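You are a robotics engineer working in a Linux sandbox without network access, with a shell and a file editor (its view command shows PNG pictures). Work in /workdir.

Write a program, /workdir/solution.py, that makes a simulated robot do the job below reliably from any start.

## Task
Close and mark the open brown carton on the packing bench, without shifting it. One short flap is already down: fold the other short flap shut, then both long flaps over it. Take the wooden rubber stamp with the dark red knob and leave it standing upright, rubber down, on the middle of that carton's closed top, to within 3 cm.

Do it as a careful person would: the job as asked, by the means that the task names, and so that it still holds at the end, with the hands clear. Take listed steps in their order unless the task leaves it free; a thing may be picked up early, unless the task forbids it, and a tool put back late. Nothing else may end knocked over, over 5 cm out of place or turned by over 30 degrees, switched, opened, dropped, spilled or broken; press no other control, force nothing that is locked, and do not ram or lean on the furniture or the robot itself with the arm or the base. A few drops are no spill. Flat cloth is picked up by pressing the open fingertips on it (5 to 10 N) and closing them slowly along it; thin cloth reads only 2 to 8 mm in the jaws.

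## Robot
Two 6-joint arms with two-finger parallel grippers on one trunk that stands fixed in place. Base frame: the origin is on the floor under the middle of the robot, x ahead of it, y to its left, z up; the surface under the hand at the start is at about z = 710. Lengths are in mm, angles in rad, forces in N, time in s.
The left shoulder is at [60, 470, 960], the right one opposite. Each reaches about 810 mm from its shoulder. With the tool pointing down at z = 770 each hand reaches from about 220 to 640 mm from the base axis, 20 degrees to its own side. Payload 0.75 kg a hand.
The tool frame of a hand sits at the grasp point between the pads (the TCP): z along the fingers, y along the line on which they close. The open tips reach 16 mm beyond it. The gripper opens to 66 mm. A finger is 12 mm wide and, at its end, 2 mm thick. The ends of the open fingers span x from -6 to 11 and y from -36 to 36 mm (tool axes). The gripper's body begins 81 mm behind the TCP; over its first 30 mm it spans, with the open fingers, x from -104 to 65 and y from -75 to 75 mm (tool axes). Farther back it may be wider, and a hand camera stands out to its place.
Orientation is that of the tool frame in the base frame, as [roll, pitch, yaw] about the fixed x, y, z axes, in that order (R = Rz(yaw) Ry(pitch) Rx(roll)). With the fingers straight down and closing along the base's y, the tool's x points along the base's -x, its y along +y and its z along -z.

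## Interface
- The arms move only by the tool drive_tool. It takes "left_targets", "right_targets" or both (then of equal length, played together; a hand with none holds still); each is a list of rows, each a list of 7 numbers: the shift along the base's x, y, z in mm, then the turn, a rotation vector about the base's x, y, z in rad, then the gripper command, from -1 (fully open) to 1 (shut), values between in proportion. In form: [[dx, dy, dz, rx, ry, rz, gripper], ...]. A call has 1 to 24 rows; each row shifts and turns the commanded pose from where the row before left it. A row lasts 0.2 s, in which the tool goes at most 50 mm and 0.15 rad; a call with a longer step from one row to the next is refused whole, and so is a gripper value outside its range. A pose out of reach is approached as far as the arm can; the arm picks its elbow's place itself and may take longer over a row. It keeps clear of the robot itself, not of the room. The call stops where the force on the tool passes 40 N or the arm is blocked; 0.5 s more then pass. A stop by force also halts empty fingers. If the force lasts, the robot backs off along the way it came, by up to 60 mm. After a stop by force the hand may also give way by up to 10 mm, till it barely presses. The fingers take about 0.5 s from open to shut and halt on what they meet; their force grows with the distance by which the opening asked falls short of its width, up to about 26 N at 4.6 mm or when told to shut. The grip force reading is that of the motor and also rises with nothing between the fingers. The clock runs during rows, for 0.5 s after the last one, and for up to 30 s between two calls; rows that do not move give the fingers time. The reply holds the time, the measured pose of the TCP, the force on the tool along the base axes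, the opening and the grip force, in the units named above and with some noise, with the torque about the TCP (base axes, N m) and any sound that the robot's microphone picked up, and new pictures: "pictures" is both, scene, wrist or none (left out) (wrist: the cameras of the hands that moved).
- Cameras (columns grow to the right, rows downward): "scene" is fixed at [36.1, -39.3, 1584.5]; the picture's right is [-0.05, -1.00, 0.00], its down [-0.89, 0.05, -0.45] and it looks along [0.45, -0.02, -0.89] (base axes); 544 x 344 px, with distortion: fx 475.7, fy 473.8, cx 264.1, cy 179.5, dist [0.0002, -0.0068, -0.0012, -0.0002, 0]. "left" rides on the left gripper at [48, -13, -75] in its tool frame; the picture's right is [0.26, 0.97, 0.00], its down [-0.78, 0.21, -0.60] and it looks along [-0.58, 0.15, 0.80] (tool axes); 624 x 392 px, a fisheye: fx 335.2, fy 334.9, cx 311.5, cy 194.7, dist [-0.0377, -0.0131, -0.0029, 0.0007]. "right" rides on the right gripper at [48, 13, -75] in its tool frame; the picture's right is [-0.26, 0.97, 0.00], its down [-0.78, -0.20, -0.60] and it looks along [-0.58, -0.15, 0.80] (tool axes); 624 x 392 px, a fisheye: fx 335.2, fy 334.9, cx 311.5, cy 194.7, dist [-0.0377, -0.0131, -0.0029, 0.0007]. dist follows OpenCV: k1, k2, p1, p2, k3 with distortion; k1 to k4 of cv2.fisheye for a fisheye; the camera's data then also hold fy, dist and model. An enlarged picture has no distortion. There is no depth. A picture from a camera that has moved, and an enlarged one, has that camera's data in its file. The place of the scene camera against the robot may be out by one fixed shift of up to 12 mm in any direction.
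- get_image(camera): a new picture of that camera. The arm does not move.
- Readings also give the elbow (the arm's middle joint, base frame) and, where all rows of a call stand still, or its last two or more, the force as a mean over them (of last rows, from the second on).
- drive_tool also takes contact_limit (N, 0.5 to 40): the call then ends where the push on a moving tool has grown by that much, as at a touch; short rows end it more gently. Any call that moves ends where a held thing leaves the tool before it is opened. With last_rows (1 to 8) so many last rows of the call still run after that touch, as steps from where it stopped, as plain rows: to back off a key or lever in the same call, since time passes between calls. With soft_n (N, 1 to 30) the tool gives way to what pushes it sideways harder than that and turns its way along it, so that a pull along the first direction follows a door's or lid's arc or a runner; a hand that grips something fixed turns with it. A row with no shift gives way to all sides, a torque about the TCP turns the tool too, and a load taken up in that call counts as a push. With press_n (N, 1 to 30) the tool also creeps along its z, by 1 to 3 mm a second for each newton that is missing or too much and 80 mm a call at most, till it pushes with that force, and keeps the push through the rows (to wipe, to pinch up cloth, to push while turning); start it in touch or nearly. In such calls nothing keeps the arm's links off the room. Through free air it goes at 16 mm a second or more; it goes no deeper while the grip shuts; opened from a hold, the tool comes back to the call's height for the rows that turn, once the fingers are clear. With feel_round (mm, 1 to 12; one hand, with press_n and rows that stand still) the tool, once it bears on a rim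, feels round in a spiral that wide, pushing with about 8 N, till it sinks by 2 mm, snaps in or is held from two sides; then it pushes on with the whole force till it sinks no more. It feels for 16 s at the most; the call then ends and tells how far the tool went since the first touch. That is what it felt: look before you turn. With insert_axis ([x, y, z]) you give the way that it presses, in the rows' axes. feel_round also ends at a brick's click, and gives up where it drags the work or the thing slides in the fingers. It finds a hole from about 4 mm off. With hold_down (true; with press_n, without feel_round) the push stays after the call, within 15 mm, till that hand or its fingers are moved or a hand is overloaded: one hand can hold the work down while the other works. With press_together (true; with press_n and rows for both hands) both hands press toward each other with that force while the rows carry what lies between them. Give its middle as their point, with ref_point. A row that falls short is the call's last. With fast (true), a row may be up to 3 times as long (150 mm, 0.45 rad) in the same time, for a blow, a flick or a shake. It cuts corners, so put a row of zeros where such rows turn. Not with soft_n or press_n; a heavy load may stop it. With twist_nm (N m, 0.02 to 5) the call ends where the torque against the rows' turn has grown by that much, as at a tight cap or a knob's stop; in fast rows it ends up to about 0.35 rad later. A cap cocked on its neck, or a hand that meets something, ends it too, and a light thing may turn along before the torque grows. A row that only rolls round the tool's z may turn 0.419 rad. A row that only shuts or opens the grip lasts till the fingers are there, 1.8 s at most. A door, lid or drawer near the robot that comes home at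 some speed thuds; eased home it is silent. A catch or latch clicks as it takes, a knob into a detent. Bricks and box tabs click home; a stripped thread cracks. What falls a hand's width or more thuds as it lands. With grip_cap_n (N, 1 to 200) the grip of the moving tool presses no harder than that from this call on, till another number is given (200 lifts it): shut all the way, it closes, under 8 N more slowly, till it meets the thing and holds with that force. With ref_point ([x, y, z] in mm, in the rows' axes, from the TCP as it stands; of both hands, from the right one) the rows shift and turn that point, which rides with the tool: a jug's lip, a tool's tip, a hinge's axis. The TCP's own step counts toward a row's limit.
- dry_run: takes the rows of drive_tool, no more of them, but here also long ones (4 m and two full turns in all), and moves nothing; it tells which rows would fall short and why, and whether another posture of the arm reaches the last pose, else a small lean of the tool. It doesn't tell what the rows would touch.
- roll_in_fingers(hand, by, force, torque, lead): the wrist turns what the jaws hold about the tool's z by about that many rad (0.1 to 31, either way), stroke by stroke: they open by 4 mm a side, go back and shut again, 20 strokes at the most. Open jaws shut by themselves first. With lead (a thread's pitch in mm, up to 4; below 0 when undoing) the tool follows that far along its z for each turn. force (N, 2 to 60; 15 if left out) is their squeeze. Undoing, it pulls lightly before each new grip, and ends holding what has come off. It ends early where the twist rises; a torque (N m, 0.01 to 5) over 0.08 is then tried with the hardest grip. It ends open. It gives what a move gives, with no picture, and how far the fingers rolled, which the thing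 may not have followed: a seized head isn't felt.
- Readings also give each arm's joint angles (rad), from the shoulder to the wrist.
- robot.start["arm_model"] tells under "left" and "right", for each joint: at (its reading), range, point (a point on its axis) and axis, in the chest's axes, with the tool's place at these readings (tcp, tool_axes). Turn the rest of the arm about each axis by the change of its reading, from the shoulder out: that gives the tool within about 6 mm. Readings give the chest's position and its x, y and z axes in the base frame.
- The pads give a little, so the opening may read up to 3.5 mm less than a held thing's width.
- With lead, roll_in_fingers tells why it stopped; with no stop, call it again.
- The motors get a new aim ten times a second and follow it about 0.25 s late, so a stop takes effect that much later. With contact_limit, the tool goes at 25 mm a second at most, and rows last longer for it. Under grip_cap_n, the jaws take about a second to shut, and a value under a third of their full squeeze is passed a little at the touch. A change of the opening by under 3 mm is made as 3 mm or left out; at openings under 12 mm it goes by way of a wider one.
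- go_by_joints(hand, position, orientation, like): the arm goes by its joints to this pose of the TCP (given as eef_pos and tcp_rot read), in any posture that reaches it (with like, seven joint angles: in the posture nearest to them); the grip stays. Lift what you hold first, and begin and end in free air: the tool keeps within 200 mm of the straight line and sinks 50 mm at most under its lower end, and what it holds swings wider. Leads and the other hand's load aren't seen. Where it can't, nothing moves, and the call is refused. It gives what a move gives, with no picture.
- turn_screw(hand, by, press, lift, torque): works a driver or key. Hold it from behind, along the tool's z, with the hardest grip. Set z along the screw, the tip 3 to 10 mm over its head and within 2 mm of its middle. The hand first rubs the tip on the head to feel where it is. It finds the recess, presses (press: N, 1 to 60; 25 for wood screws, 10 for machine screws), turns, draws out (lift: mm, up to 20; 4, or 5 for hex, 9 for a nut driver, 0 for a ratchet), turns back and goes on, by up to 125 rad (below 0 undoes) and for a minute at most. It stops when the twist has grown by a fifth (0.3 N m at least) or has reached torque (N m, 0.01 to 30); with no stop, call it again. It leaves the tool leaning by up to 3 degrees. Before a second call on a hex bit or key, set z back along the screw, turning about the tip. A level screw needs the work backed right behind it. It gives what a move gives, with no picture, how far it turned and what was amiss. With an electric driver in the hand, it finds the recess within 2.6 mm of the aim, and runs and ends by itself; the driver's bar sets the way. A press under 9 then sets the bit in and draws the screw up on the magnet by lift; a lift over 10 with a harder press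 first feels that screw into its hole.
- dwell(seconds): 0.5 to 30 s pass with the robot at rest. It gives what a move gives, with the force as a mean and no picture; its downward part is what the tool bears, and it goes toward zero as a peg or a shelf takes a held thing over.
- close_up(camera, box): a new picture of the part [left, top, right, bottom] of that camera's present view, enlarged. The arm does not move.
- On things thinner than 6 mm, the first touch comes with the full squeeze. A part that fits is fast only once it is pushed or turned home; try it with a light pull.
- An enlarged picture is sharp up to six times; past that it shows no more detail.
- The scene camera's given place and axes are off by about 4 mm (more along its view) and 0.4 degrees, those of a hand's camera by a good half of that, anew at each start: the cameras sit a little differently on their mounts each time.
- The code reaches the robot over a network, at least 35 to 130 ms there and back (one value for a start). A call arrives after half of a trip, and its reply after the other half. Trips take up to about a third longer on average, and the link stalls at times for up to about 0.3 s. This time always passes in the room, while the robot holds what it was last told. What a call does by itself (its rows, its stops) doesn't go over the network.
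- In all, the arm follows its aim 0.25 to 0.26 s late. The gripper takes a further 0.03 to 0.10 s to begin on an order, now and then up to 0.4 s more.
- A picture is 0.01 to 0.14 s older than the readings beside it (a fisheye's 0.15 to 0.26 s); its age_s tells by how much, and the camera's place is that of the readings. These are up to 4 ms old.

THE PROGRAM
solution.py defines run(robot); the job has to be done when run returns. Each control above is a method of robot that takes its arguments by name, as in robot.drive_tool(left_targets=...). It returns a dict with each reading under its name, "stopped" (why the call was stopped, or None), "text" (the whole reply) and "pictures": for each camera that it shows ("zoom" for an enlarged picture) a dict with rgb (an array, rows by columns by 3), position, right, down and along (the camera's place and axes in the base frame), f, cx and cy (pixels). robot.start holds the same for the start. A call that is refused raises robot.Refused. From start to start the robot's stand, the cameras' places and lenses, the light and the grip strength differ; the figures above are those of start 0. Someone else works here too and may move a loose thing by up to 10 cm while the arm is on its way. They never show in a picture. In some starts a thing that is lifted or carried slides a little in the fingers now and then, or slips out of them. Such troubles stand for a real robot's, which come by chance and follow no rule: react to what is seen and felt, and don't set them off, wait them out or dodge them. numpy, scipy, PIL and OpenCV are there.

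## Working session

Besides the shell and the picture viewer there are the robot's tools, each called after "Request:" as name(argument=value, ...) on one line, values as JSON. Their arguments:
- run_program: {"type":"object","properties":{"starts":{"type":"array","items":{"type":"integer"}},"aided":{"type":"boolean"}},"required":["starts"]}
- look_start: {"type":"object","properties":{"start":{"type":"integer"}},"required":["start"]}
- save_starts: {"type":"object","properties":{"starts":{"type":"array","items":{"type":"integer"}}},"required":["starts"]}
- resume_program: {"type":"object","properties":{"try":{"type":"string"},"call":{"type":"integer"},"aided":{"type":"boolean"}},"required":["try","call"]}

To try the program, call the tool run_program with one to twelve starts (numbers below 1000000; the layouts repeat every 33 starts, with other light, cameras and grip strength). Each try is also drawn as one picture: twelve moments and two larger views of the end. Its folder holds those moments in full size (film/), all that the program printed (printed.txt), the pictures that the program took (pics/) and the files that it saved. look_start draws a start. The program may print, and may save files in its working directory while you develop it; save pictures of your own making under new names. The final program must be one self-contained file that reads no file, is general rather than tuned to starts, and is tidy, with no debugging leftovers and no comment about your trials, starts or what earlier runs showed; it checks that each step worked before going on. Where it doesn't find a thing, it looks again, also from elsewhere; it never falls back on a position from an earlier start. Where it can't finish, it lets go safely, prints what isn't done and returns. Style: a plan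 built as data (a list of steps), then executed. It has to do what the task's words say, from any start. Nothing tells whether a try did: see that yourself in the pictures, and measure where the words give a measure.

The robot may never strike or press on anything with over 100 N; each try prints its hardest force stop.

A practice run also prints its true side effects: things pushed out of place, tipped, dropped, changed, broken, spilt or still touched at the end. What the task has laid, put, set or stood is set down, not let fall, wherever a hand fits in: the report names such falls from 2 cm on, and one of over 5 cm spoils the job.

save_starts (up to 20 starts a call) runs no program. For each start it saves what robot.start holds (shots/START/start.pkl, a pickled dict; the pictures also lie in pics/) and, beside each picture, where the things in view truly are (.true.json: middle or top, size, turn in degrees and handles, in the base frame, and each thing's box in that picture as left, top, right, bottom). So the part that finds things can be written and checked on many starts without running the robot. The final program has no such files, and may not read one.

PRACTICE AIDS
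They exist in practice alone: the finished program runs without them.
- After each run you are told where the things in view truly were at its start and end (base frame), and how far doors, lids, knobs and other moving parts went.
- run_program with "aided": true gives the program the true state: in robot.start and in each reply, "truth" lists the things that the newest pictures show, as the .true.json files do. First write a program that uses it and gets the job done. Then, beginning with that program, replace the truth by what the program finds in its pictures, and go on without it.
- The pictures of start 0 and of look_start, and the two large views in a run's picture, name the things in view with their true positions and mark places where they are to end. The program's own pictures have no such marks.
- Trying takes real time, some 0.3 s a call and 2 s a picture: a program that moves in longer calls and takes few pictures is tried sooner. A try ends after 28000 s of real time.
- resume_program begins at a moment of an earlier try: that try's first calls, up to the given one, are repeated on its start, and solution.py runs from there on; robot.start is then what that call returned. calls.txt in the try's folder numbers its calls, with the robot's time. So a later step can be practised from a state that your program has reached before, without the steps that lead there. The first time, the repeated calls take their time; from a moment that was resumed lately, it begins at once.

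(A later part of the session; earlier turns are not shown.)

View /workdir/dev/sheet0.png

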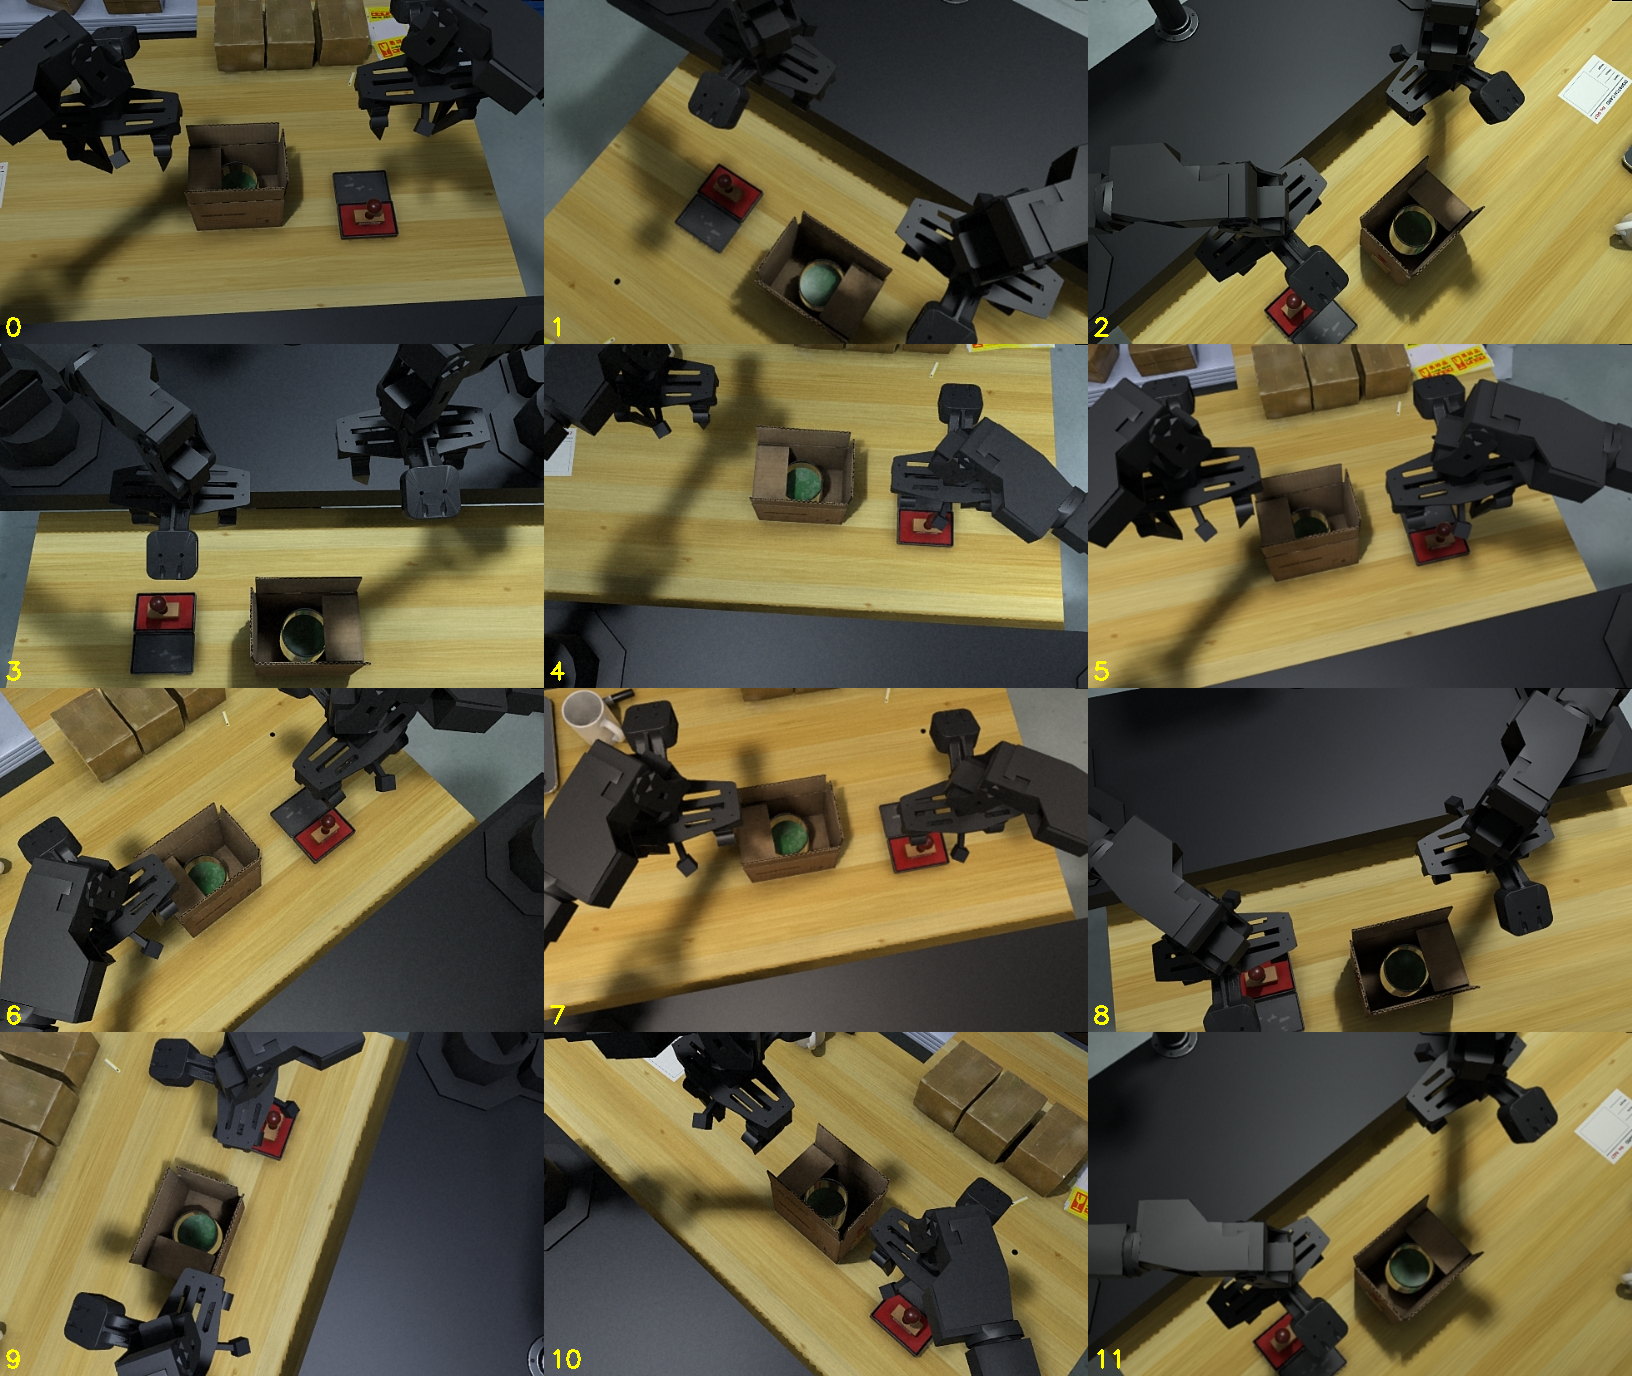

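View /workdir/dev/sheet1.png

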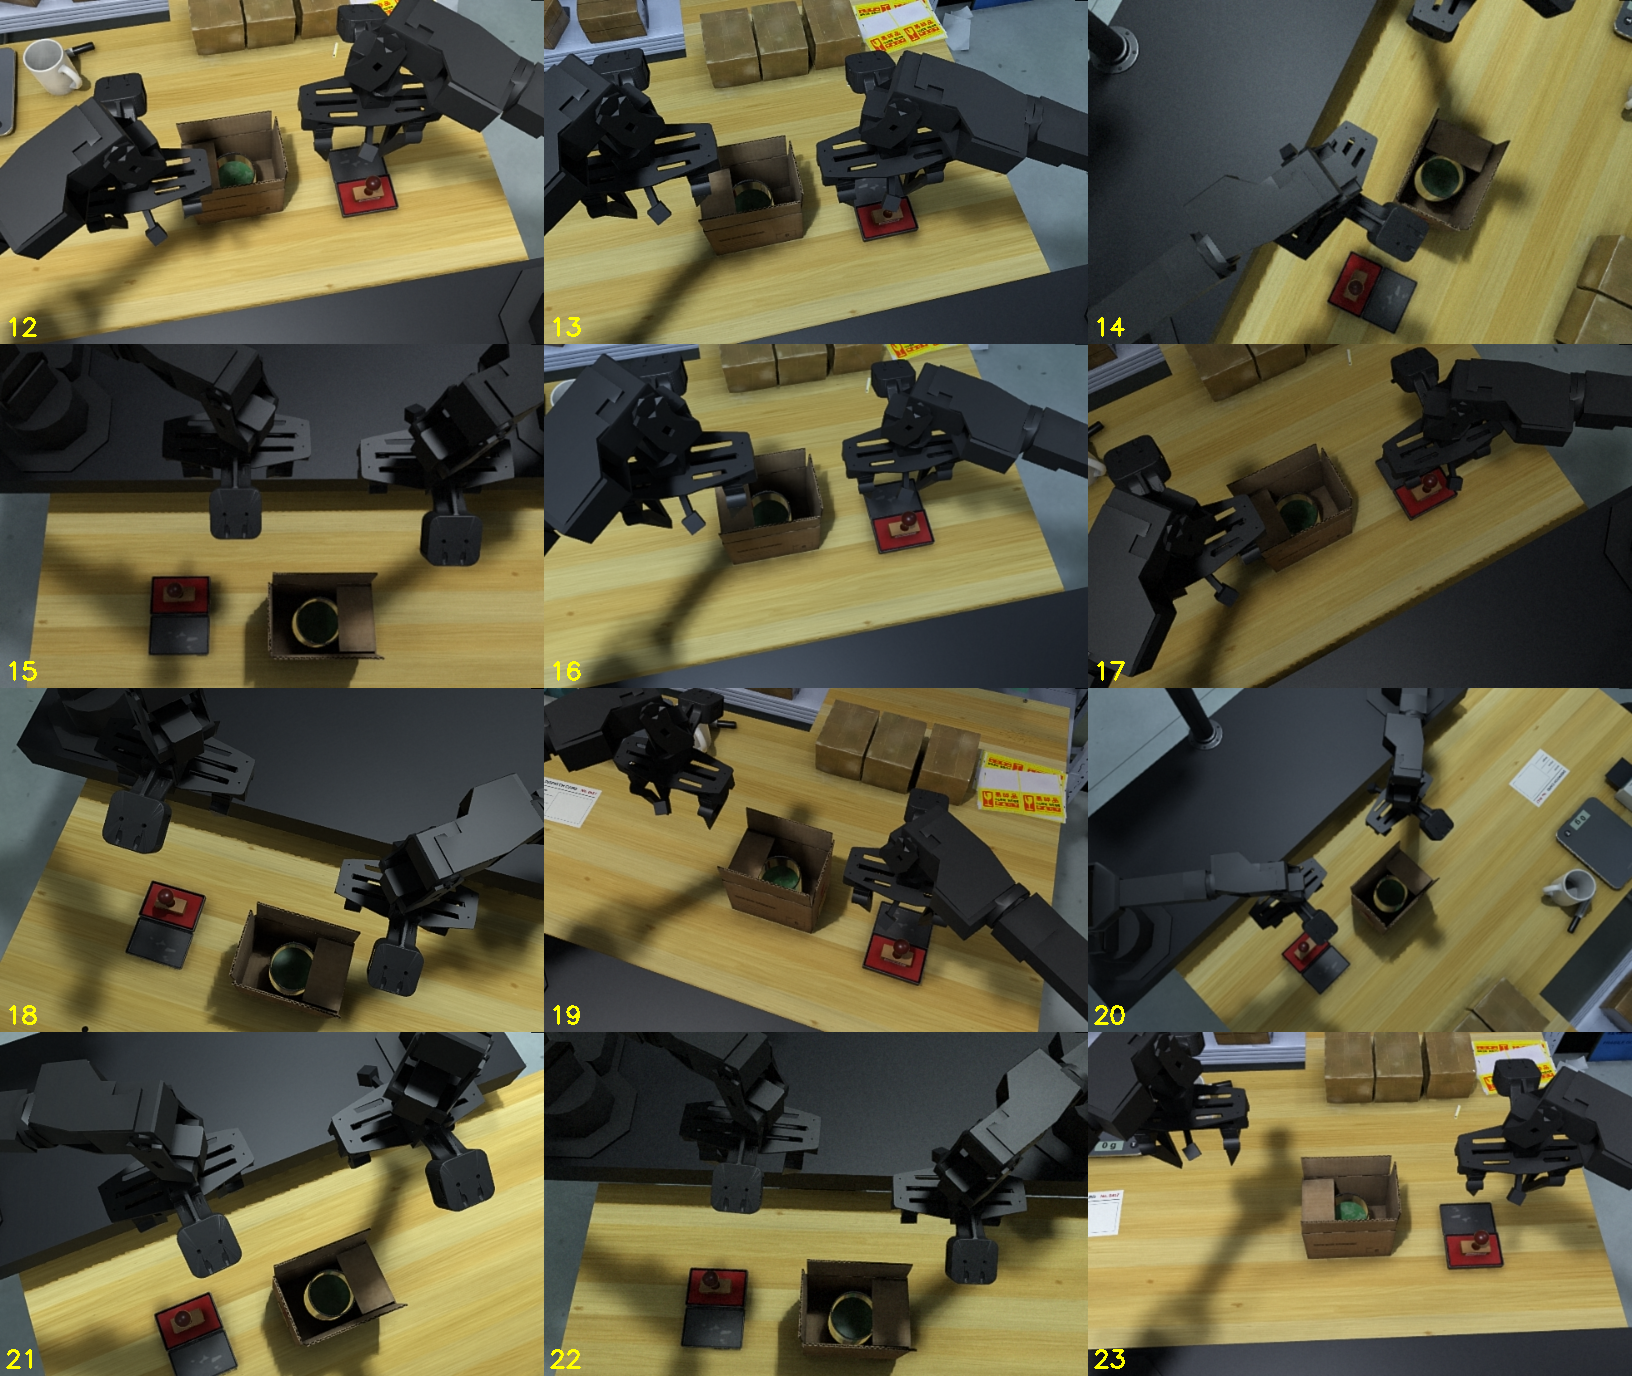

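View /workdir/dev/sheet2.png

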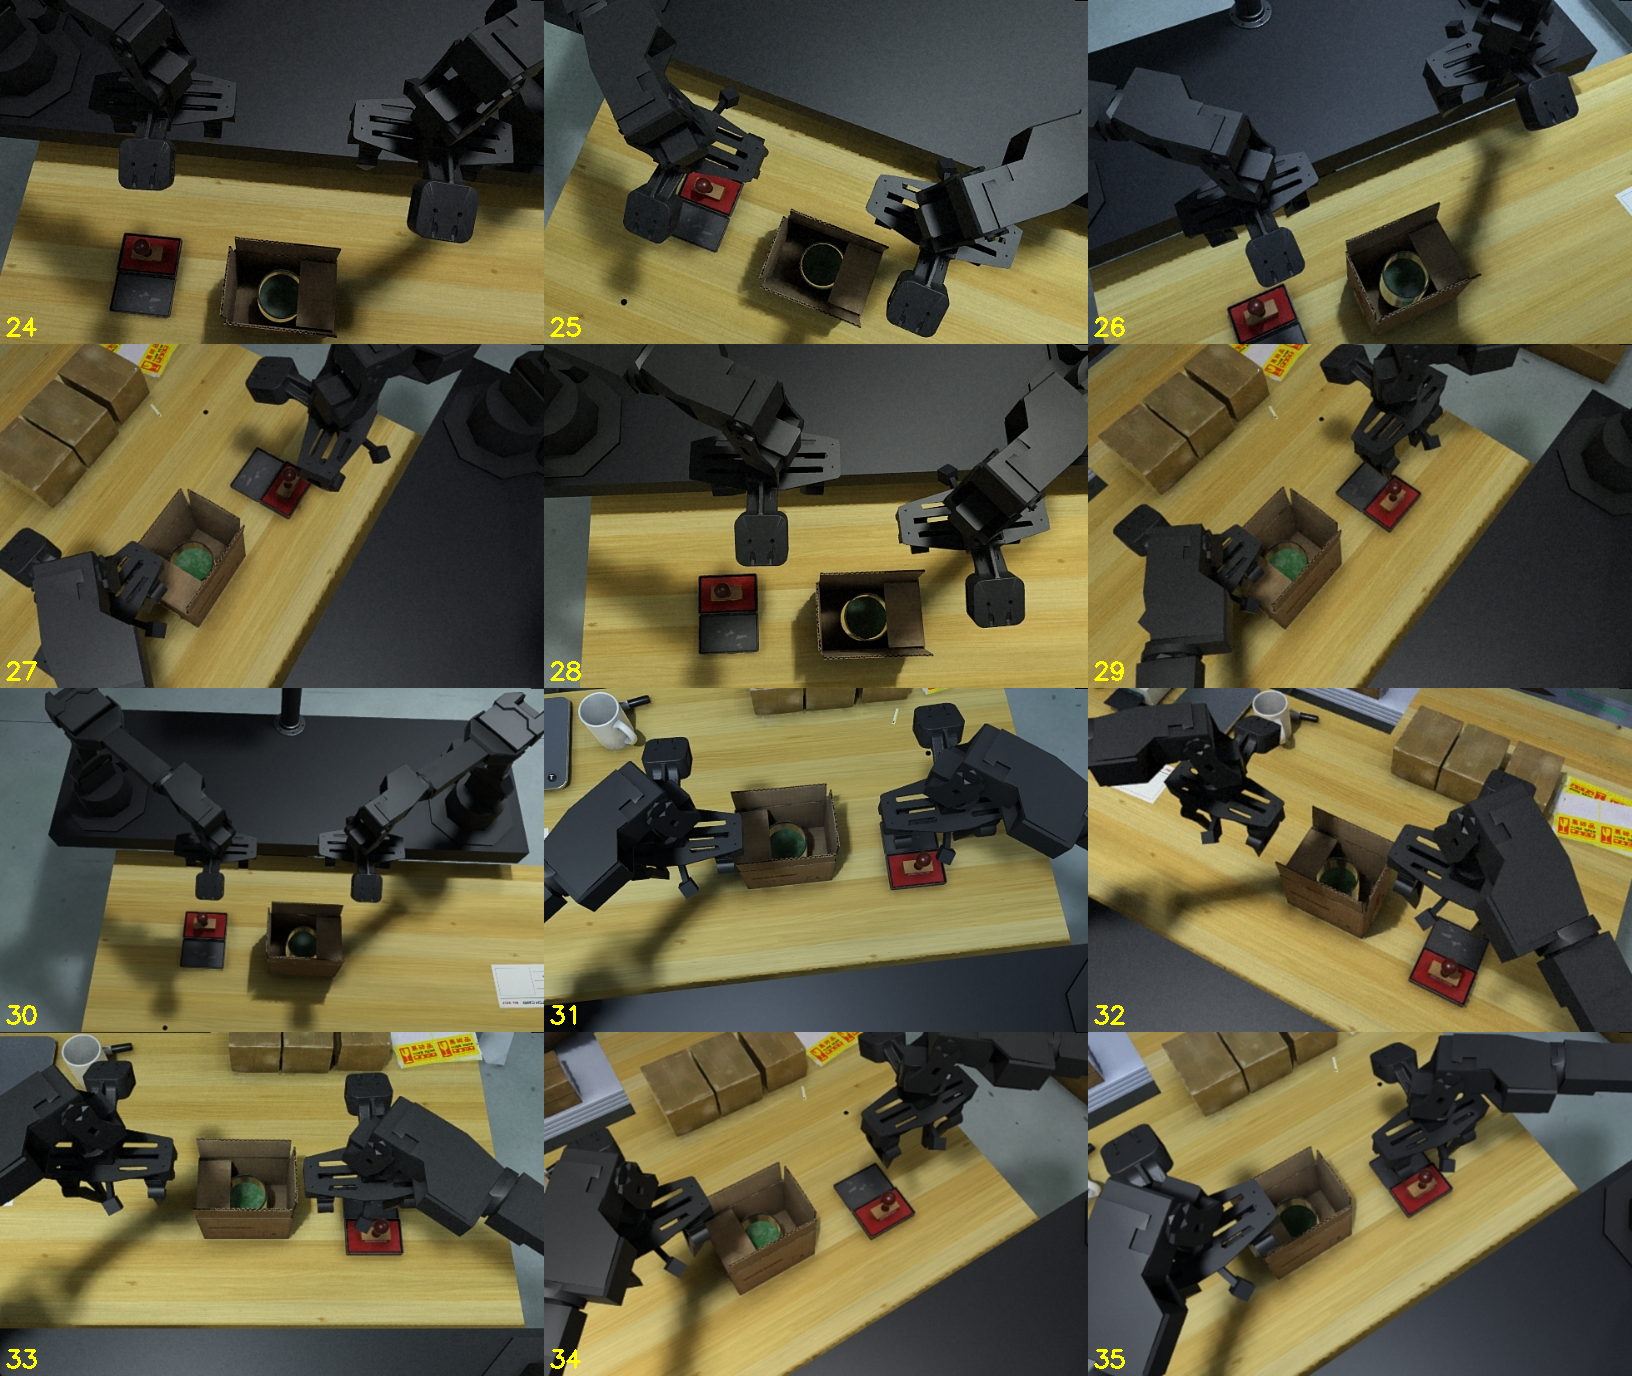

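```bash
cd /workdir; python3 - <<'E'
import pickle,numpy as np
np.set_printoptions(precision=2,suppress=True,linewidth=200)
for s in range(40):
    d=pickle.load(open(f'shots/{s}/start.pkl','rb'))
    p=d['pictures']['scene']
    print(s,p['position'],p['along'],p['f'],p['rgb'].shape[:2],p['dist'][:2],'L',d['left_eef_pos'],'R',d['right_eef_pos'],d['left_tcp_rot'],d['pictures']['left']['f'],d['pictures']['left']['rgb'].shape[:2])
E
cat > solution.py <<'E'
import numpy as np, pickle
def run(robot):
    print(robot.start.keys())
    print(robot.start.get('truth'))
    r=robot.close_up(camera='scene',box=[170,110,310,245])
    print({k:v for k,v in r.items() if k!='pictures'})
    print({k:(v.shape if k=='rgb' else v) for k,v in r['pictures']['zoom'].items()})
    r=robot.close_up(camera='scene',box=[320,160,410,250])
    r=robot.close_up(camera='right',box=[250,0,370,110])
    print({k:(v.shape if k=='rgb' else v) for k,v in r['pictures']['zoom'].items()})
    r=robot.close_up(camera='left',box=[60,0,320,240])
    r=robot.get_image(camera='left')
    print({k:v for k,v in r.items() if k!='pictures'})
    r=robot.dry_run(left_targets=[[0,200,0,0,0,0,-1],[0,0,-300,0,0,0,-1],[500,0,0,0,0,0,-1]])
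    print(r)
    r=robot.drive_tool(left_targets=[[-10,30,0,0,0,0,1]]*6,right_targets=[[-10,-20,0,0,0,0,1]]*6,pictures='both')
    print({k:v for k,v in r.items() if k!='pictures'})
    r=robot.dwell(seconds=1)
    print({k:v for k,v in r.items() if k!='pictures'})
E
```

```text
0 [  36.1  -39.3 1584.5] [ 0.45 -0.02 -0.89] 475.7 (344, 544) [ 0.   -0.01] L [334.8, 116.2, 1049.3] R [348.8, -230.3, 1078.5] [3.133, -0.007, 3.14] 335.2 (392, 624)
1 [ 502.3  137.8 1610.1] [-0.27 -0.18 -0.95] 475.7 (344, 544) [ 0.   -0.01] L [355.5, 221.4, 1070.8] R [281.5, -70.7, 1061.3] [3.136, -0.011, 3.14] 335.2 (392, 624)
2 [ 476.7 -155.4 1602.9] [-0.23  0.22 -0.95] 453.4 (344, 544) [ 0.   -0.01] L [324.2, 142.6, 1027.6] R [323.1, -145.7, 1054.2] [3.131, -0.007, 3.14] 335.2 (392, 624)
3 [ 575.5  -65.1 1582.7] [-0.41  0.01 -0.91] 475.1 (344, 544) [ 0.   -0.01] L [276.7, 87.3, 1080.2] R [317.7, -156.7, 1029.4] [3.131, -0.007, 3.141] 335.2 (392, 624)
4 [ 170.7   72.6 1649.3] [ 0.21  0.01 -0.98] 475.7 (344, 544) [ 0.   -0.01] L [431.1, 273.2, 1029.5] R [340.7, -95.3, 996.9] [3.136, -0.012, 3.14] 335.2 (392, 624)
5 [  53.5   47.2 1587.2] [ 0.41 -0.1  -0.91] 475.7 (344, 544) [ 0.   -0.01] L [313.3, 165.6, 1098.8] R [265.0, -117.7, 1080.6] [3.133, -0.007, -3.141] 335.2 (392, 624)
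6 [ 155.9   83.4 1615.1] [ 0.24 -0.2  -0.95] 475.7 (344, 544) [ 0.   -0.01] L [328.7, 133.0, 1058.0] R [307.2, -175.9, 1098.9] [3.133, -0.007, 3.14] 335.2 (392, 624)
7 [ 186.3  100.4 1626. ] [ 0.2  -0.04 -0.98] 475.7 (344, 544) [ 0.   -0.01] L [357.0, 218.6, 1073.0] R [334.9, -114.1, 996.9] [3.134, -0.007, 3.14] 335.2 (392, 624)
8 [ 517.8  -72.  1599.8] [-0.33  0.08 -0.94] 471.3 (344, 544) [ 0.   -0.01] L [332.9, 120.3, 1023.3] R [378.1, -179.5, 998.3] [3.131, -0.01, 3.14] 335.2 (392, 624)
9 [ 278.8   35.4 1633.6] [ 0.05 -0.13 -0.99] 475.7 (344, 544) [ 0.   -0.01] L [333.9, 118.4, 1043.8] R [375.9, -182.0, 997.6] [3.131, -0.009, 3.14] 335.2 (392, 624)
10 [ 141.  -109.7 1600.7] [ 0.28  0.26 -0.92] 475.7 (344, 544) [ 0.   -0.01] L [315.6, 161.4, 1097.5] R [335.1, -113.6, 997.8] [3.135, -0.009, 3.141] 335.2 (392, 624)
11 [ 459.5 -124.7 1624.5] [-0.21  0.18 -0.96] 472.5 (344, 544) [ 0.   -0.01] L [309.5, 173.4, 1062.1] R [327.2, -135.2, 998.1] [3.133, -0.005, 3.14] 335.2 (392, 624)
12 [  86.4  -12.4 1592.2] [ 0.36 -0.06 -0.93] 475.7 (344, 544) [ 0.   -0.01] L [274.5, 94.6, 1062.3] R [320.3, -151.7, 1068.1] [3.131, -0.005, -3.141] 335.2 (392, 624)
13 [  48.8   81.4 1574.5] [ 0.43 -0.09 -0.9 ] 475.7 (344, 544) [ 0.   -0.01] L [301.9, 186.2, 1097.0] R [282.0, -65.4, 1056.4] [3.135, -0.005, 3.142] 335.2 (392, 624)
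14 [ 314.  -111.3 1641.7] [-0.05  0.11 -0.99] 475.7 (344, 544) [ 0.   -0.01] L [306.1, 179.2, 1116.5] R [276.8, -87.0, 1057.3] [3.133, -0.007, 3.142] 335.2 (392, 624)
15 [ 482.  -94. 1611.] [-0.28  0.   -0.96] 475.7 (344, 544) [ 0.   -0.01] L [281.2, 71.1, 1080.8] R [263.1, -122.0, 1074.9] [3.133, -0.007, -3.14] 335.2 (392, 624)
16 [  99.9   86.6 1593.1] [ 0.35 -0.07 -0.93] 475.7 (344, 544) [ 0.   -0.01] L [310.9, 170.3, 1106.3] R [345.3, -77.8, 996.9] [3.133, -0.007, -3.142] 335.2 (392, 624)
17 [ 159.    78.2 1621.5] [ 0.23 -0.13 -0.96] 475.7 (344, 544) [ 0.   -0.01] L [308.8, 173.9, 1090.5] R [324.0, -142.0, 998.0] [3.131, -0.009, 3.14] 335.2 (392, 624)
18 [ 531.2  -16.1 1595.8] [-0.32 -0.09 -0.94] 475.7 (344, 544) [ 0.   -0.01] L [342.1, 91.4, 997.4] R [309.0, -172.9, 1100.7] [3.131, -0.007, 3.14] 335.2 (392, 624)
19 [  59.3  -77.3 1583.1] [ 0.44  0.16 -0.88] 475.7 (344, 544) [ 0.   -0.01] L [366.2, 202.8, 1034.0] R [333.8, -118.3, 996.7] [3.133, -0.007, 3.14] 335.2 (392, 624)
20 [ 508.4 -186.8 1953.3] [-0.18  0.18 -0.97] 475.7 (344, 544) [ 0.   -0.01] L [332.0, 124.0, 1024.0] R [320.4, -150.9, 1040.4] [3.129, -0.009, 3.14] 335.2 (392, 624)
21 [ 473.7  -36.2 1612.9] [-0.27  0.11 -0.96] 475.7 (344, 544) [ 0.   -0.01] L [307.6, 175.8, 1094.8] R [282.8, -63.6, 1079.6] [3.134, -0.007, 3.14] 335.2 (392, 624)
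22 [ 558.   -13.  1589.3] [-0.38 -0.01 -0.92] 475.7 (344, 544) [ 0.   -0.01] L [323.6, 144.6, 997.7] R [275.2, -91.9, 1054.2] [3.131, -0.007, 3.14] 335.2 (392, 624)
23 [  34.7  108.4 1614.7] [ 0.43 -0.02 -0.9 ] 475.7 (344, 544) [ 0.   -0.01] L [380.8, 290.7, 1071.2] R [334.5, -115.3, 1049.2] [3.136, -0.007, 3.14] 335.2 (392, 624)
24 [ 530.1   25.7 1604.2] [-0.34 -0.03 -0.94] 475.7 (344, 544) [ 0.   -0.01] L [310.6, 171.3, 1099.6] R [272.1, -100.3, 1068.8] [3.133, -0.005, 3.141] 335.2 (392, 624)
25 [ 397.9   18.  1624.1] [-0.13 -0.05 -0.99] 475.7 (344, 544) [ 0.   -0.01] L [327.1, 136.8, 1059.0] R [331.3, -125.7, 1042.5] [3.133, -0.007, 3.14] 335.2 (392, 624)
26 [ 576.6 -115.1 1585.4] [-0.4   0.18 -0.9 ] 475.7 (344, 544) [ 0.   -0.01] L [311.2, 169.0, 1082.6] R [328.5, -132.7, 1026.0] [3.134, -0.007, 3.14] 335.2 (392, 624)
27 [ 190.4  183.5 1618.2] [ 0.19 -0.31 -0.93] 475.7 (344, 544) [ 0.   -0.01] L [367.6, 200.4, 1045.3] R [266.8, -114.1, 1064.3] [3.134, -0.009, 3.14] 335.2 (392, 624)
28 [ 448.7  -48.  1618.1] [-0.24  0.01 -0.97] 475.7 (344, 544) [ 0.   -0.01] L [331.8, 124.4, 1047.6] R [274.4, -93.9, 1075.6] [3.133, -0.007, 3.14] 335.2 (392, 624)
29 [ 152.1  186.3 1597.7] [ 0.25 -0.32 -0.91] 475.7 (344, 544) [ 0.   -0.01] L [376.3, 182.1, 997.6] R [330.5, -125.6, 1029.1] [3.133, -0.01, 3.14] 335.2 (392, 624)
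30 [ 729.   -19.1 1893.9] [-0.41 -0.02 -0.91] 475.7 (344, 544) [ 0.   -0.01] L [332.6, 122.4, 1048.2] R [327.9, -132.9, 1019.5] [3.129, -0.007, 3.14] 335.2 (392, 624)
31 [ 140.6   35.1 1618.7] [ 0.27 -0.03 -0.96] 475.7 (344, 544) [ 0.   -0.01] L [314.8, 162.1, 1038.1] R [324.7, -140.9, 1040.4] [3.133, -0.007, 3.142] 335.2 (392, 624)
32 [  88.8 -137.6 1590.1] [ 0.4   0.21 -0.89] 475.7 (344, 544) [ 0.   -0.01] L [322.2, 147.3, 1021.6] R [317.9, -157.1, 1092.7] [3.131, -0.009, -3.141] 335.2 (392, 624)
33 [ 104.   -36.5 1617.8] [ 0.33  0.   -0.95] 475.7 (344, 544) [ 0.   -0.01] L [327.1, 134.9, 1044.9] R [316.3, -158.7, 1041.3] [3.133, -0.007, 3.14] 335.2 (392, 624)
34 [ 106.   200.5 1602.6] [ 0.36 -0.22 -0.91] 475.7 (344, 544) [ 0.   -0.01] L [339.4, 244.7, 1069.9] R [336.8, -109.0, 1042.4] [3.136, -0.009, 3.14] 335.2 (392, 624)
35 [ 138.7  106.5 1605.8] [ 0.27 -0.18 -0.95] 475.7 (344, 544) [ 0.   -0.01] L [310.7, 171.1, 1116.4] R [330.7, -127.1, 997.9] [3.133, -0.007, -3.142] 335.2 (392, 624)
36 [ 558.4 -206.8 1591. ] [-0.35  0.25 -0.91] 446.8 (344, 544) [ 0.   -0.01] L [331.7, 123.4, 997.6] R [365.4, -203.3, 998.4] [3.131, -0.009, 3.14] 335.2 (392, 624)
37 [ 195.7  -92.7 1615.5] [ 0.16  0.24 -0.96] 475.7 (344, 544) [ 0.   -0.01] L [311.3, 169.2, 1068.5] R [332.8, -120.8, 997.8] [3.131, -0.009, 3.14] 335.2 (392, 624)
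38 [ 432.2 -125.7 1629.5] [-0.17  0.18 -0.97] 472.7 (344, 544) [ 0.   -0.01] L [307.0, 177.5, 1075.7] R [339.7, -100.0, 1029.7] [3.131, -0.007, 3.141] 335.2 (392, 624)
39 [ 490.8 -260.9 1592.3] [-0.23  0.3  -0.92] 426.5 (344, 544) [ 0.   -0.01] L [339.4, 102.4, 997.7] R [322.7, -144.5, 1050.3] [3.131, -0.007, 3.14] 335.2 (392, 624)
```

Request:
run_program(starts=[0], aided=true)

```text
start 0: the program ran to its end; ended at 4 s after 8 calls; force stops 0; side effects: none; picture: runs/003_start0/film.png
truly, at the start (base frame, mm): packing carton right flap middle [420.0, -85.0, 866.0], turned to 5.0 degrees (shut -90.0, open 60.0); packing carton back flap middle [479.0, 0.0, 870.0], turned to 4.0 degrees (shut -90.0, open 60.0); packing carton front flap middle [360.0, 0.0, 870.0], turned to 6.0 degrees (shut -90.0, open 60.0); rubber stamp middle [364.0, -248.0, 761.0], turned -90.0 degrees; packing carton middle [420.0, 0.0, 773.0], turned -90.0 degrees; packing carton left flap middle [420.0, 53.0, 837.0], turned to -90.0 degrees (shut -90.0, open 60.0); jar candle middle [420.0, 0.0, 761.0], turned -90.0 degrees; ink pad middle [400.0, -248.0, 718.0], turned -90.0 degrees
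truly, at the end (base frame, mm): packing carton right flap middle [420.0, -85.0, 866.0], turned to 5.0 degrees (shut -90.0, open 60.0); packing carton back flap middle [479.0, 0.0, 870.0], turned to 4.0 degrees (shut -90.0, open 60.0); packing carton front flap middle [360.0, 0.0, 870.0], turned to 6.0 degrees (shut -90.0, open 60.0); rubber stamp middle [364.0, -248.0, 761.0], turned -90.0 degrees; packing carton middle [420.0, 0.0, 773.0], turned -90.0 degrees; packing carton left flap middle [420.0, 53.0, 837.0], turned to -90.0 degrees (shut -90.0, open 60.0); ink pad middle [400.0, -248.0, 718.0], turned -90.0 degrees; jar candle middle [420.0, 0.0, 761.0], turned -90.0 degrees
truly, parts that move: packing carton right flap turns from -90 (shut) to 60 (open) degrees: 5 at the start, 5 to 5 on the way, 5 at the end; packing carton back flap turns from -90 (shut) to 60 (open) degrees: 4 at the start, 4 to 4 on the way, 4 at the end; packing carton front flap turns from -90 (shut) to 60 (open) degrees: 6 at the start, 6 to 6 on the way, 6 at the end; packing carton left flap turns from -90 (shut) to 60 (open) degrees: -90 at the start, -90 to -90 on the way, -90 at the end
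ght_grip_force: 18.8\nright_joint angles: [0.482, -0.314, 0.0, 1.834, 0.002, 1.634, 0.48]\nright_elbow: [27.9, -487.1, 1264.1]\nchest position: [-0.1, 0.1, 960.0]\nchest axes: [[1.0, 0.0, 0.0], [0.0, 1.0, 0.0], [0.0, 0.0, 1.0]]', 'time': 4.1, 'left_eef_pos': [275.9, 293.8, 1051.7], 'left_tcp_rot': [3.134, -0.009, 3.14], 'left_ft_force': [9.6, -8.6, 3.1], 'left_mean force': [9.1, -8.86, 3.46], 'left_moment': [-0.12, -0.17, 0.03], 'left_opening': 0.0, 'left_grip_force': 20.4, 'left_joint angles': [0.684, -0.257, 0.0, 1.874, 0.0, 1.536, 0.682], 'left_elbow': [45.9, 481.9, 1264.9], 'right_eef_pos': [291.6, -348.4, 1079.3], 'right_tcp_rot': [-3.138, -0.011, -3.14], 'right_ft_force': [9.4, 7.5, 4.1], 'right_mean force': [9.42, 6.37, 3.82], 'right_moment': [0.2, -0.32, -0.03], 'right_opening': 0.0, 'right_grip_force': 18.8, 'right_joint angles': [0.482, -0.314, 0.0, 1.834, 0.002, 1.634, 0.48], 'right_elbow': [27.9, -487.1, 1264.1], 'chest position': [-0.1, 0.1, 960.0], 'chest axes': [[1.0, 0.0, 0.0], [0.0, 1.0, 0.0], [0.0, 0.0, 1.0]], 'truth': [{'name': 'packing carton right flap', 'centre': [420.0, -85.0, 866.0], 'handles': [[420.0, -87.0, 888.0]], 'moves': 'turns', 'axis': [1.0, 0.0, 0.0], 'pivot': [420.0, -82.0, 837.0], 'now': 5.0, 'shut_open': [-90.0, 60.0]}, {'name': 'packing carton back flap', 'centre': [479.0, 0.0, 870.0], 'handles': [[480.0, 0.0, 892.0]], 'moves': 'turns', 'axis': [0.0, 1.0, 0.0], 'pivot': [477.0, 0.0, 842.0], 'now': 4.0, 'shut_open': [-90.0, 60.0]}, {'name': 'packing carton front flap', 'centre': [360.0, 0.0, 870.0], 'handles': [[358.0, 0.0, 892.0]], 'moves': 'turns', 'axis': [0.0, -1.0, 0.0], 'pivot': [363.0, 0.0, 842.0], 'now': 6.0, 'shut_open': [-90.0, 60.0]}, {'name': 'rubber stamp', 'centre': [364.0, -248.0, 761.0], 'size': [56.0, 29.0, 75.0], 'yaw':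 -90.0, 'tilt': 0, 'foot_top_z': [724.0, 799.0]}, {'name': 'packing carton', 'centre': [420.0, 0.0, 773.0], 'size': [168.0, 118.0, 127.0], 'yaw': -90.0, 'tilt': 0, 'foot_top_z': [710.0, 837.0]}, {'name': 'packing carton left flap', 'centre': [420.0, 53.0, 837.0], 'handles': [[420.0, 31.0, 837.0]], 'moves': 'turns', 'axis': [-1.0, 0.0, 0.0], 'pivot': [420.0, 82.0, 837.0], 'now': -90.0, 'shut_open': [-90.0, 60.0]}, {'name': 'ink pad', 'centre': [400.0, -248.0, 718.0], 'size': [110.0, 144.0, 16.0], 'yaw': -90.0, 'tilt': 0, 'foot_top_z': [710.0, 726.0]}, {'name': 'jar candle', 'centre': [420.0, 0.0, 761.0], 'size': [80.0, 80.0, 90.0], 'yaw': -90.0, 'tilt': 0, 'foot_top_z': [716.0, 806.0]}]}
```

```bash
cd /workdir; ls -R runs/003_start0; cat runs/003_start0/calls.txt; cut -c1-1500 runs/003_start0/printed.txt | sed -n 3,8p | sed 's/.truth.*//'
```

```text
runs/003_start0:
calls.txt
film
film.png
pics
printed.txt
solution.py

runs/003_start0/film:
00_0s.png
01_0s.png
02_0s.png
03_2s.png
04_2s.png
05_2s.png
06_2s.png
07_2s.png
08_2s.png
09_4s.png
10_4s.png
11_4s.png

runs/003_start0/pics:
000_left.json
000_left.png
000_right.json
000_right.png
000_scene.json
000_scene.png
001_zoom.json
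001_zoom.png
002_zoom.json
002_zoom.png
003_zoom.json
003_zoom.png
004_zoom.json
004_zoom.png
005_left.json
005_left.png
007_left.json
007_left.png
007_right.json
007_right.png
007_scene.json
007_scene.png
1 0.1 s close_up
2 0.2 s close_up
3 0.3 s close_up
4 0.4 s close_up
5 0.6 s get_image
6 0.7 s dry_run
7 2.5 s drive_tool
8 4.1 s dwell
{'stopped': None, 'text': '2.55 times; it has an f, cx and cy of its own', '2.55 times; it has an f, cx and cy of its own': '', 
{'position': array([  36.1,  -39.3, 1584.5]), 'right': array([-0.0528, -0.9986,  0.    ]), 'down': array([-0.8935,  0.0472, -0.4465]), 'along': array([ 0.4459, -0.0236, -0.8948]), 'f': 1212.9, 'cx': 333.3, 'cy': 177.8, 'age_s': 0.017, 'rgb': (346, 544, 3)}
{'position': array([ 301.6, -217.1, 1153.4]), 'right': array([ 0.2533,  0.9674, -0.0095]), 'down': array([ 0.7819, -0.199 ,  0.5907]), 'along': array([ 0.5696, -0.1571, -0.8068]), 'f': 1481.1, 'cx': 319.8, 'cy': 1007.7, 'age_s': 0.219, 'rgb': (624, 624, 3)}
{'stopped': None, 'text': 'taken', 'taken': '', 
{'stopped': None, 'text': 'left hand would fall short: row 3 (row 3: joint 2 at its end (1 is at the shoulder); short by 195.0 mm and 0.0 rad; no clear posture reaches the last pose from here)', 'left hand would fall short': 'row 3 (row 3: joint 2 at its end (1 is at the shoulder); short by 195.0 mm and 0.0 rad; no clear posture reaches the last pose from here)', 
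{'stopped': None, 'text': "time: 2.5\nleft_eef_pos: [276.8, 292.3, 1051.9]\nleft_tcp_rot: [3.134, -0.009, 3.14]\nleft_ft_force: [8.8, -8.0, 4.6]\nleft_moment: [-0.13, -0.18, 0.04]\nleft_opening: 0.0\nleft_grip_force: 20.8\nleft_joint angles: [0.686, -0.251, 0.0, 1.868, 0.0, 1.536, 0.682]\nleft_elbow: [47.2, 481.1, 1264.8]\nright_eef_pos: [292.4, -347.8, 1079.8]\nright_tcp_rot: [-3.138, -0.009, -3.138]\nright_ft_force: [8.7, 6.0, 5.0]\nright_moment: [0.23, -0.33, -0.05]\nright_opening: 0.0\nright_grip_force: 18.6\nright_joint angles: [0.483, -0.312, 0.0, 1.831, 0.002, 1.634, 0.48]\nright_elbow: [28.9, -485.9, 1264.0]\nleft joints allow a turn about the tool's z of: [3.665, -2.269]\nright joints allow a turn about the tool's z of: [2.443, -3.491]\nchest position: [-0.1, 0.1, 960.0]\nchest axes: [[1.0, 0.0, 0.0], [0.0, 1.0, 0.0], [0.0, 0.0, 1.0]]", 'time': 2.5, 'left_eef_pos': [276.8, 292.3, 1051.9], 'left_tcp_rot': [3.134, -0.009, 3.14], 'left_ft_force': [8.8, -8.0, 4.6], 'left_moment': [-0.13, -0.18, 0.04], 'left_opening': 0.0, 'left_grip_force': 20.8, 'left_joint angles': [0.686, -0.251, 0.0, 1.868, 0.0, 1.536, 0.682], 'left_elbow': [47.2, 481.1, 1264.8], 'right_eef_pos': [292.4, -347.8, 1079.8], 'right_tcp_rot': [-3.138, -0.009, -3.138], 'right_ft_force': [8.7, 6.0, 5.0], 'right_moment': [0.23, -0.33, -0.05], 'right_opening': 0.0, 'right_grip_force': 18.6, 'right_joint angles': [0.483, -0.312, 0.0, 1.831, 0.002, 1.634, 0.48], 'right_elbow': [28.9, -485.9, 1264.0], "left join
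```

View /workdir/runs/003_start0/pics/001_zoom.png

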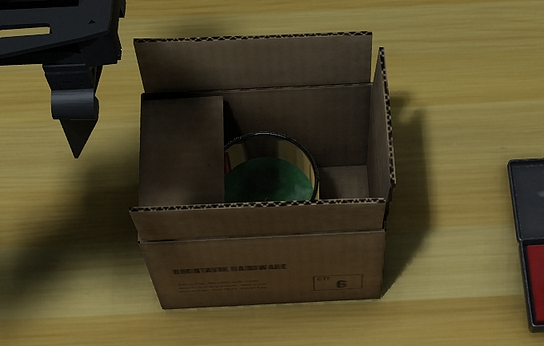

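View /workdir/runs/003_start0/pics/002_zoom.png

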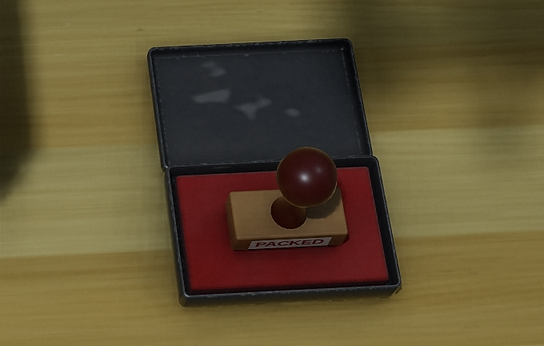

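View /workdir/runs/003_start0/pics/004_zoom.png

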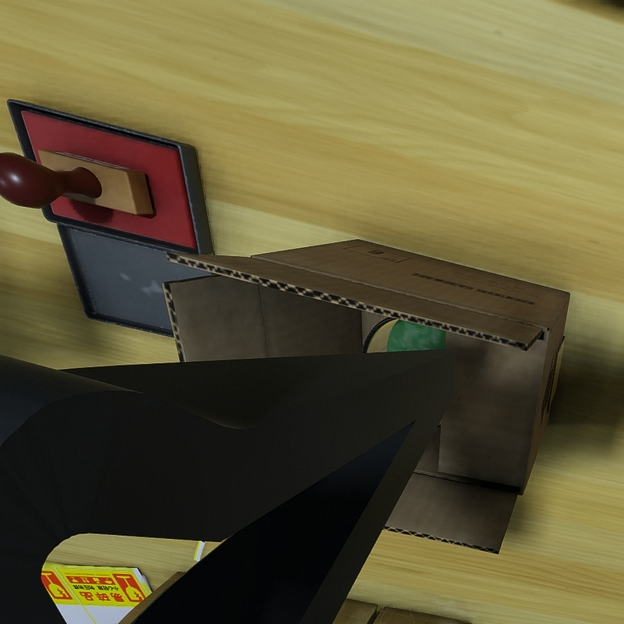

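View /workdir/runs/003_start0/film.png

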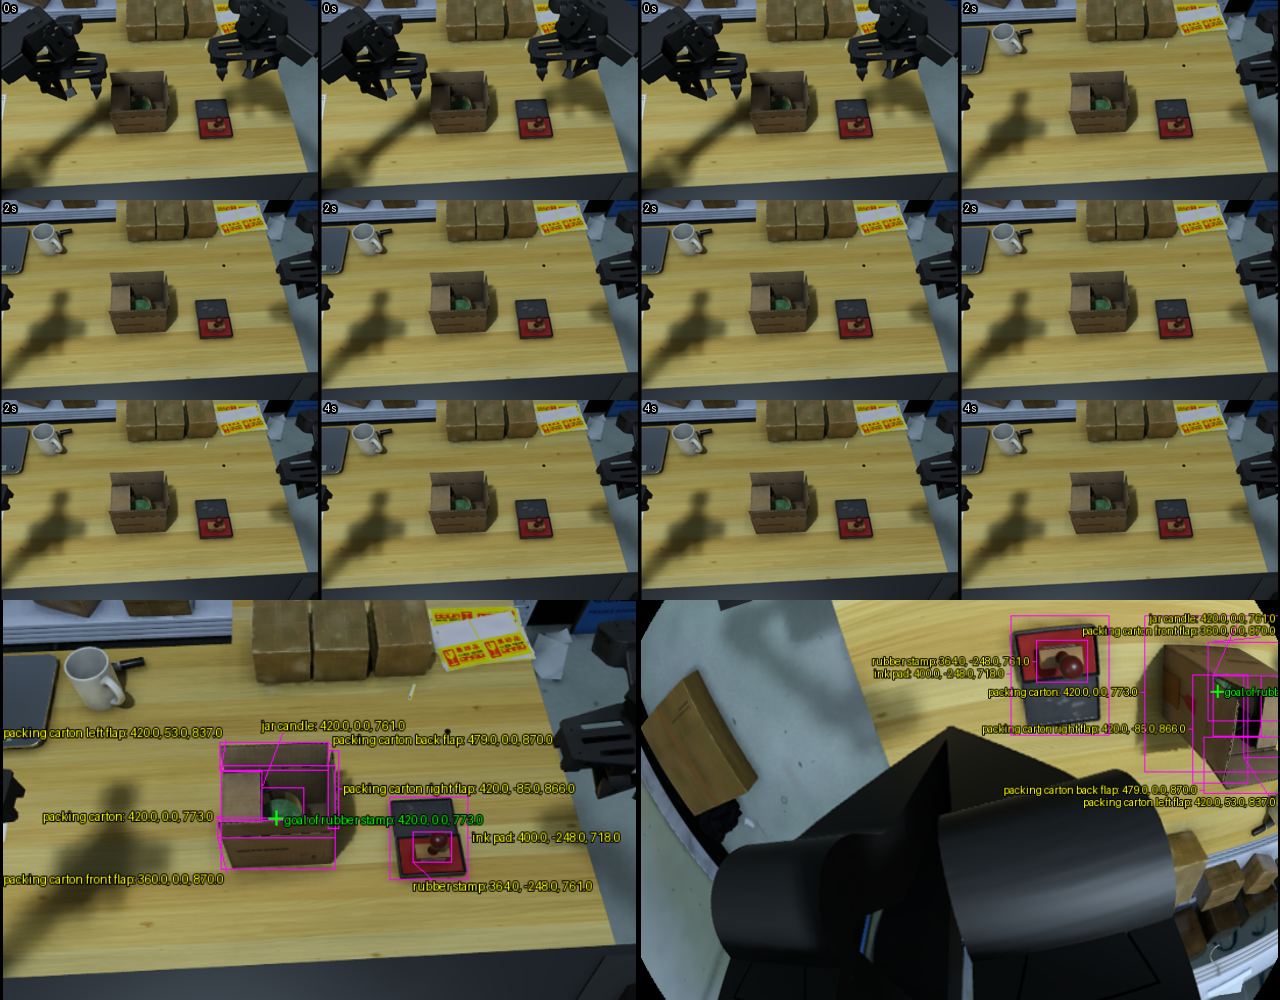

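View /workdir/runs/003_start0/pics/007_right.png

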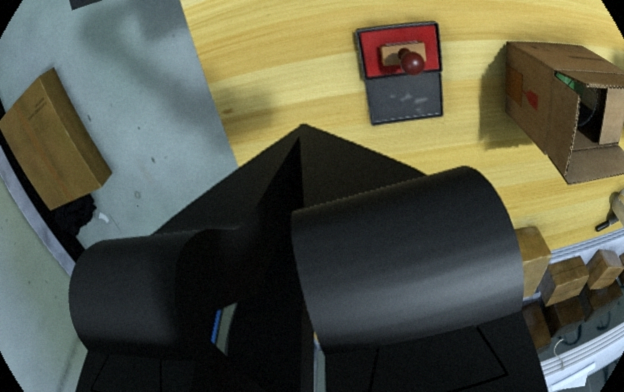

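```bash
cd /workdir; cat > dev/lib0.py <<'E'
import numpy as np, pickle
from scipy.spatial.transform import Rotation as Rot
np.set_printoptions(precision=1,suppress=True,linewidth=200)
DOWN=np.diag([-1.,1,-1])
def rz(d): return Rot.from_euler('z',d,degrees=True).as_matrix()
def ry(d): return Rot.from_euler('y',d,degrees=True).as_matrix()
def rx(d): return Rot.from_euler('x',d,degrees=True).as_matrix()
class B:
    def __init__(s,robot):
        s.r=robot; s.last=robot.start; s.g={'left':-1,'right':-1}; s.truth=robot.start.get('truth'); s.log=[]
    def pos(s,h): return np.array(s.last[h+'_eef_pos'])
    def rot(s,h): return Rot.from_euler('xyz',s.last[h+'_tcp_rot']).as_matrix()
    def T(s,n):
        for t in s.truth:
            if t['name'].endswith(n): return t
    def flaps(s):
        return {t['name'].split()[2]:t['now'] for t in s.truth if 'flap' in t['name']}
    def take(s,r):
        if 'left_eef_pos' in r: s.last=r
        if r.get('truth'): s.truth=r['truth']
        return r
    def rep(s,h,tag=''):
        r=s.last; c=s.T('carton'); st=s.T('stamp')
        print(tag,'t',r['time'],h,s.pos(h),'F',np.array(r[h+'_ft_force']),'op',r[h+'_opening'],'stop',r['stopped'],s.flaps(),c and (c['centre'],c['yaw'],c['tilt']),st and (st['centre'],st['tilt']),[l for l in r['text'].split('\n') if 'sound' in l or 'hear' in l])
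    def rows(s,h,p=None,R=None,g=None,step=35,rstep=0.12,d=None):
        if d is None: d=np.zeros(3) if p is None else np.array(p,float)-s.pos(h)
        d=np.array(d,float)
        w=np.zeros(3) if R is None else Rot.from_matrix(R@s.rot(h).T).as_rotvec()
        if g is not None: s.g[h]=g
        n=int(max(1,np.ceil(np.linalg.norm(d)/step),np.ceil(np.linalg.norm(w)/rstep)))
        return [list(d/n)+list(w/n)+[s.g[h]] for _ in range(n)]
    def drive(s,h,rows,**k):
        rows=[[float(x) for x in r] for r in rows]
        pics=k.pop('pictures','none')
        for i in range(0,len(rows),24):
            r=s.take(s.r.drive_tool(**{h+'_targets':rows[i:i+24]},pictures=pics if i+24>=len(rows) else 'none',**k))
            if r['stopped']: break
        return r
    def go(s,h,p=None,R=None,g=None,step=35,d=None,**k):
        return s.drive(h,s.rows(h,p,R,g,step,d=d),**k)
    def pic(s,c): return s.take(s.r.get_image(camera=c))['pictures'][c]
    def dwell(s,t): return s.take(s.r.dwell(seconds=t))
E
cat dev/lib0.py - > solution.py <<'E'
def run(robot):
    b=B(robot); c=np.array(b.T('carton')['centre']); cx,cy=c[:2]
    b.go('left',[300,300,1050],DOWN)
    h='right'
    b.go(h,[cx,cy-130,1000],DOWN,1); b.rep(h)
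    b.go(h,[cx,cy-130,895],DOWN,1,pictures='both'); b.rep(h)
    for i in range(14):
        b.go(h,d=[0,5,0],pictures='none'); b.rep(h,'push')
    b.pic('scene'); b.pic('right')
    for i in range(6):
        b.go(h,d=[0,3,-5]); b.rep(h,'down')
    b.pic('scene'); b.pic('right')
    for i in range(6):
        b.go(h,d=[0,0,-3]); b.rep(h,'down2')
    b.pic('scene'); b.pic('right')
    for i in range(6):
        b.go(h,d=[0,0,5]); b.rep(h,'up')
    b.go(h,d=[0,0,100],pictures='both'); b.rep(h,'up')
    for i in range(4):
        b.dwell(5); b.rep(h,'wait')
E
```

```text
(no output)
```

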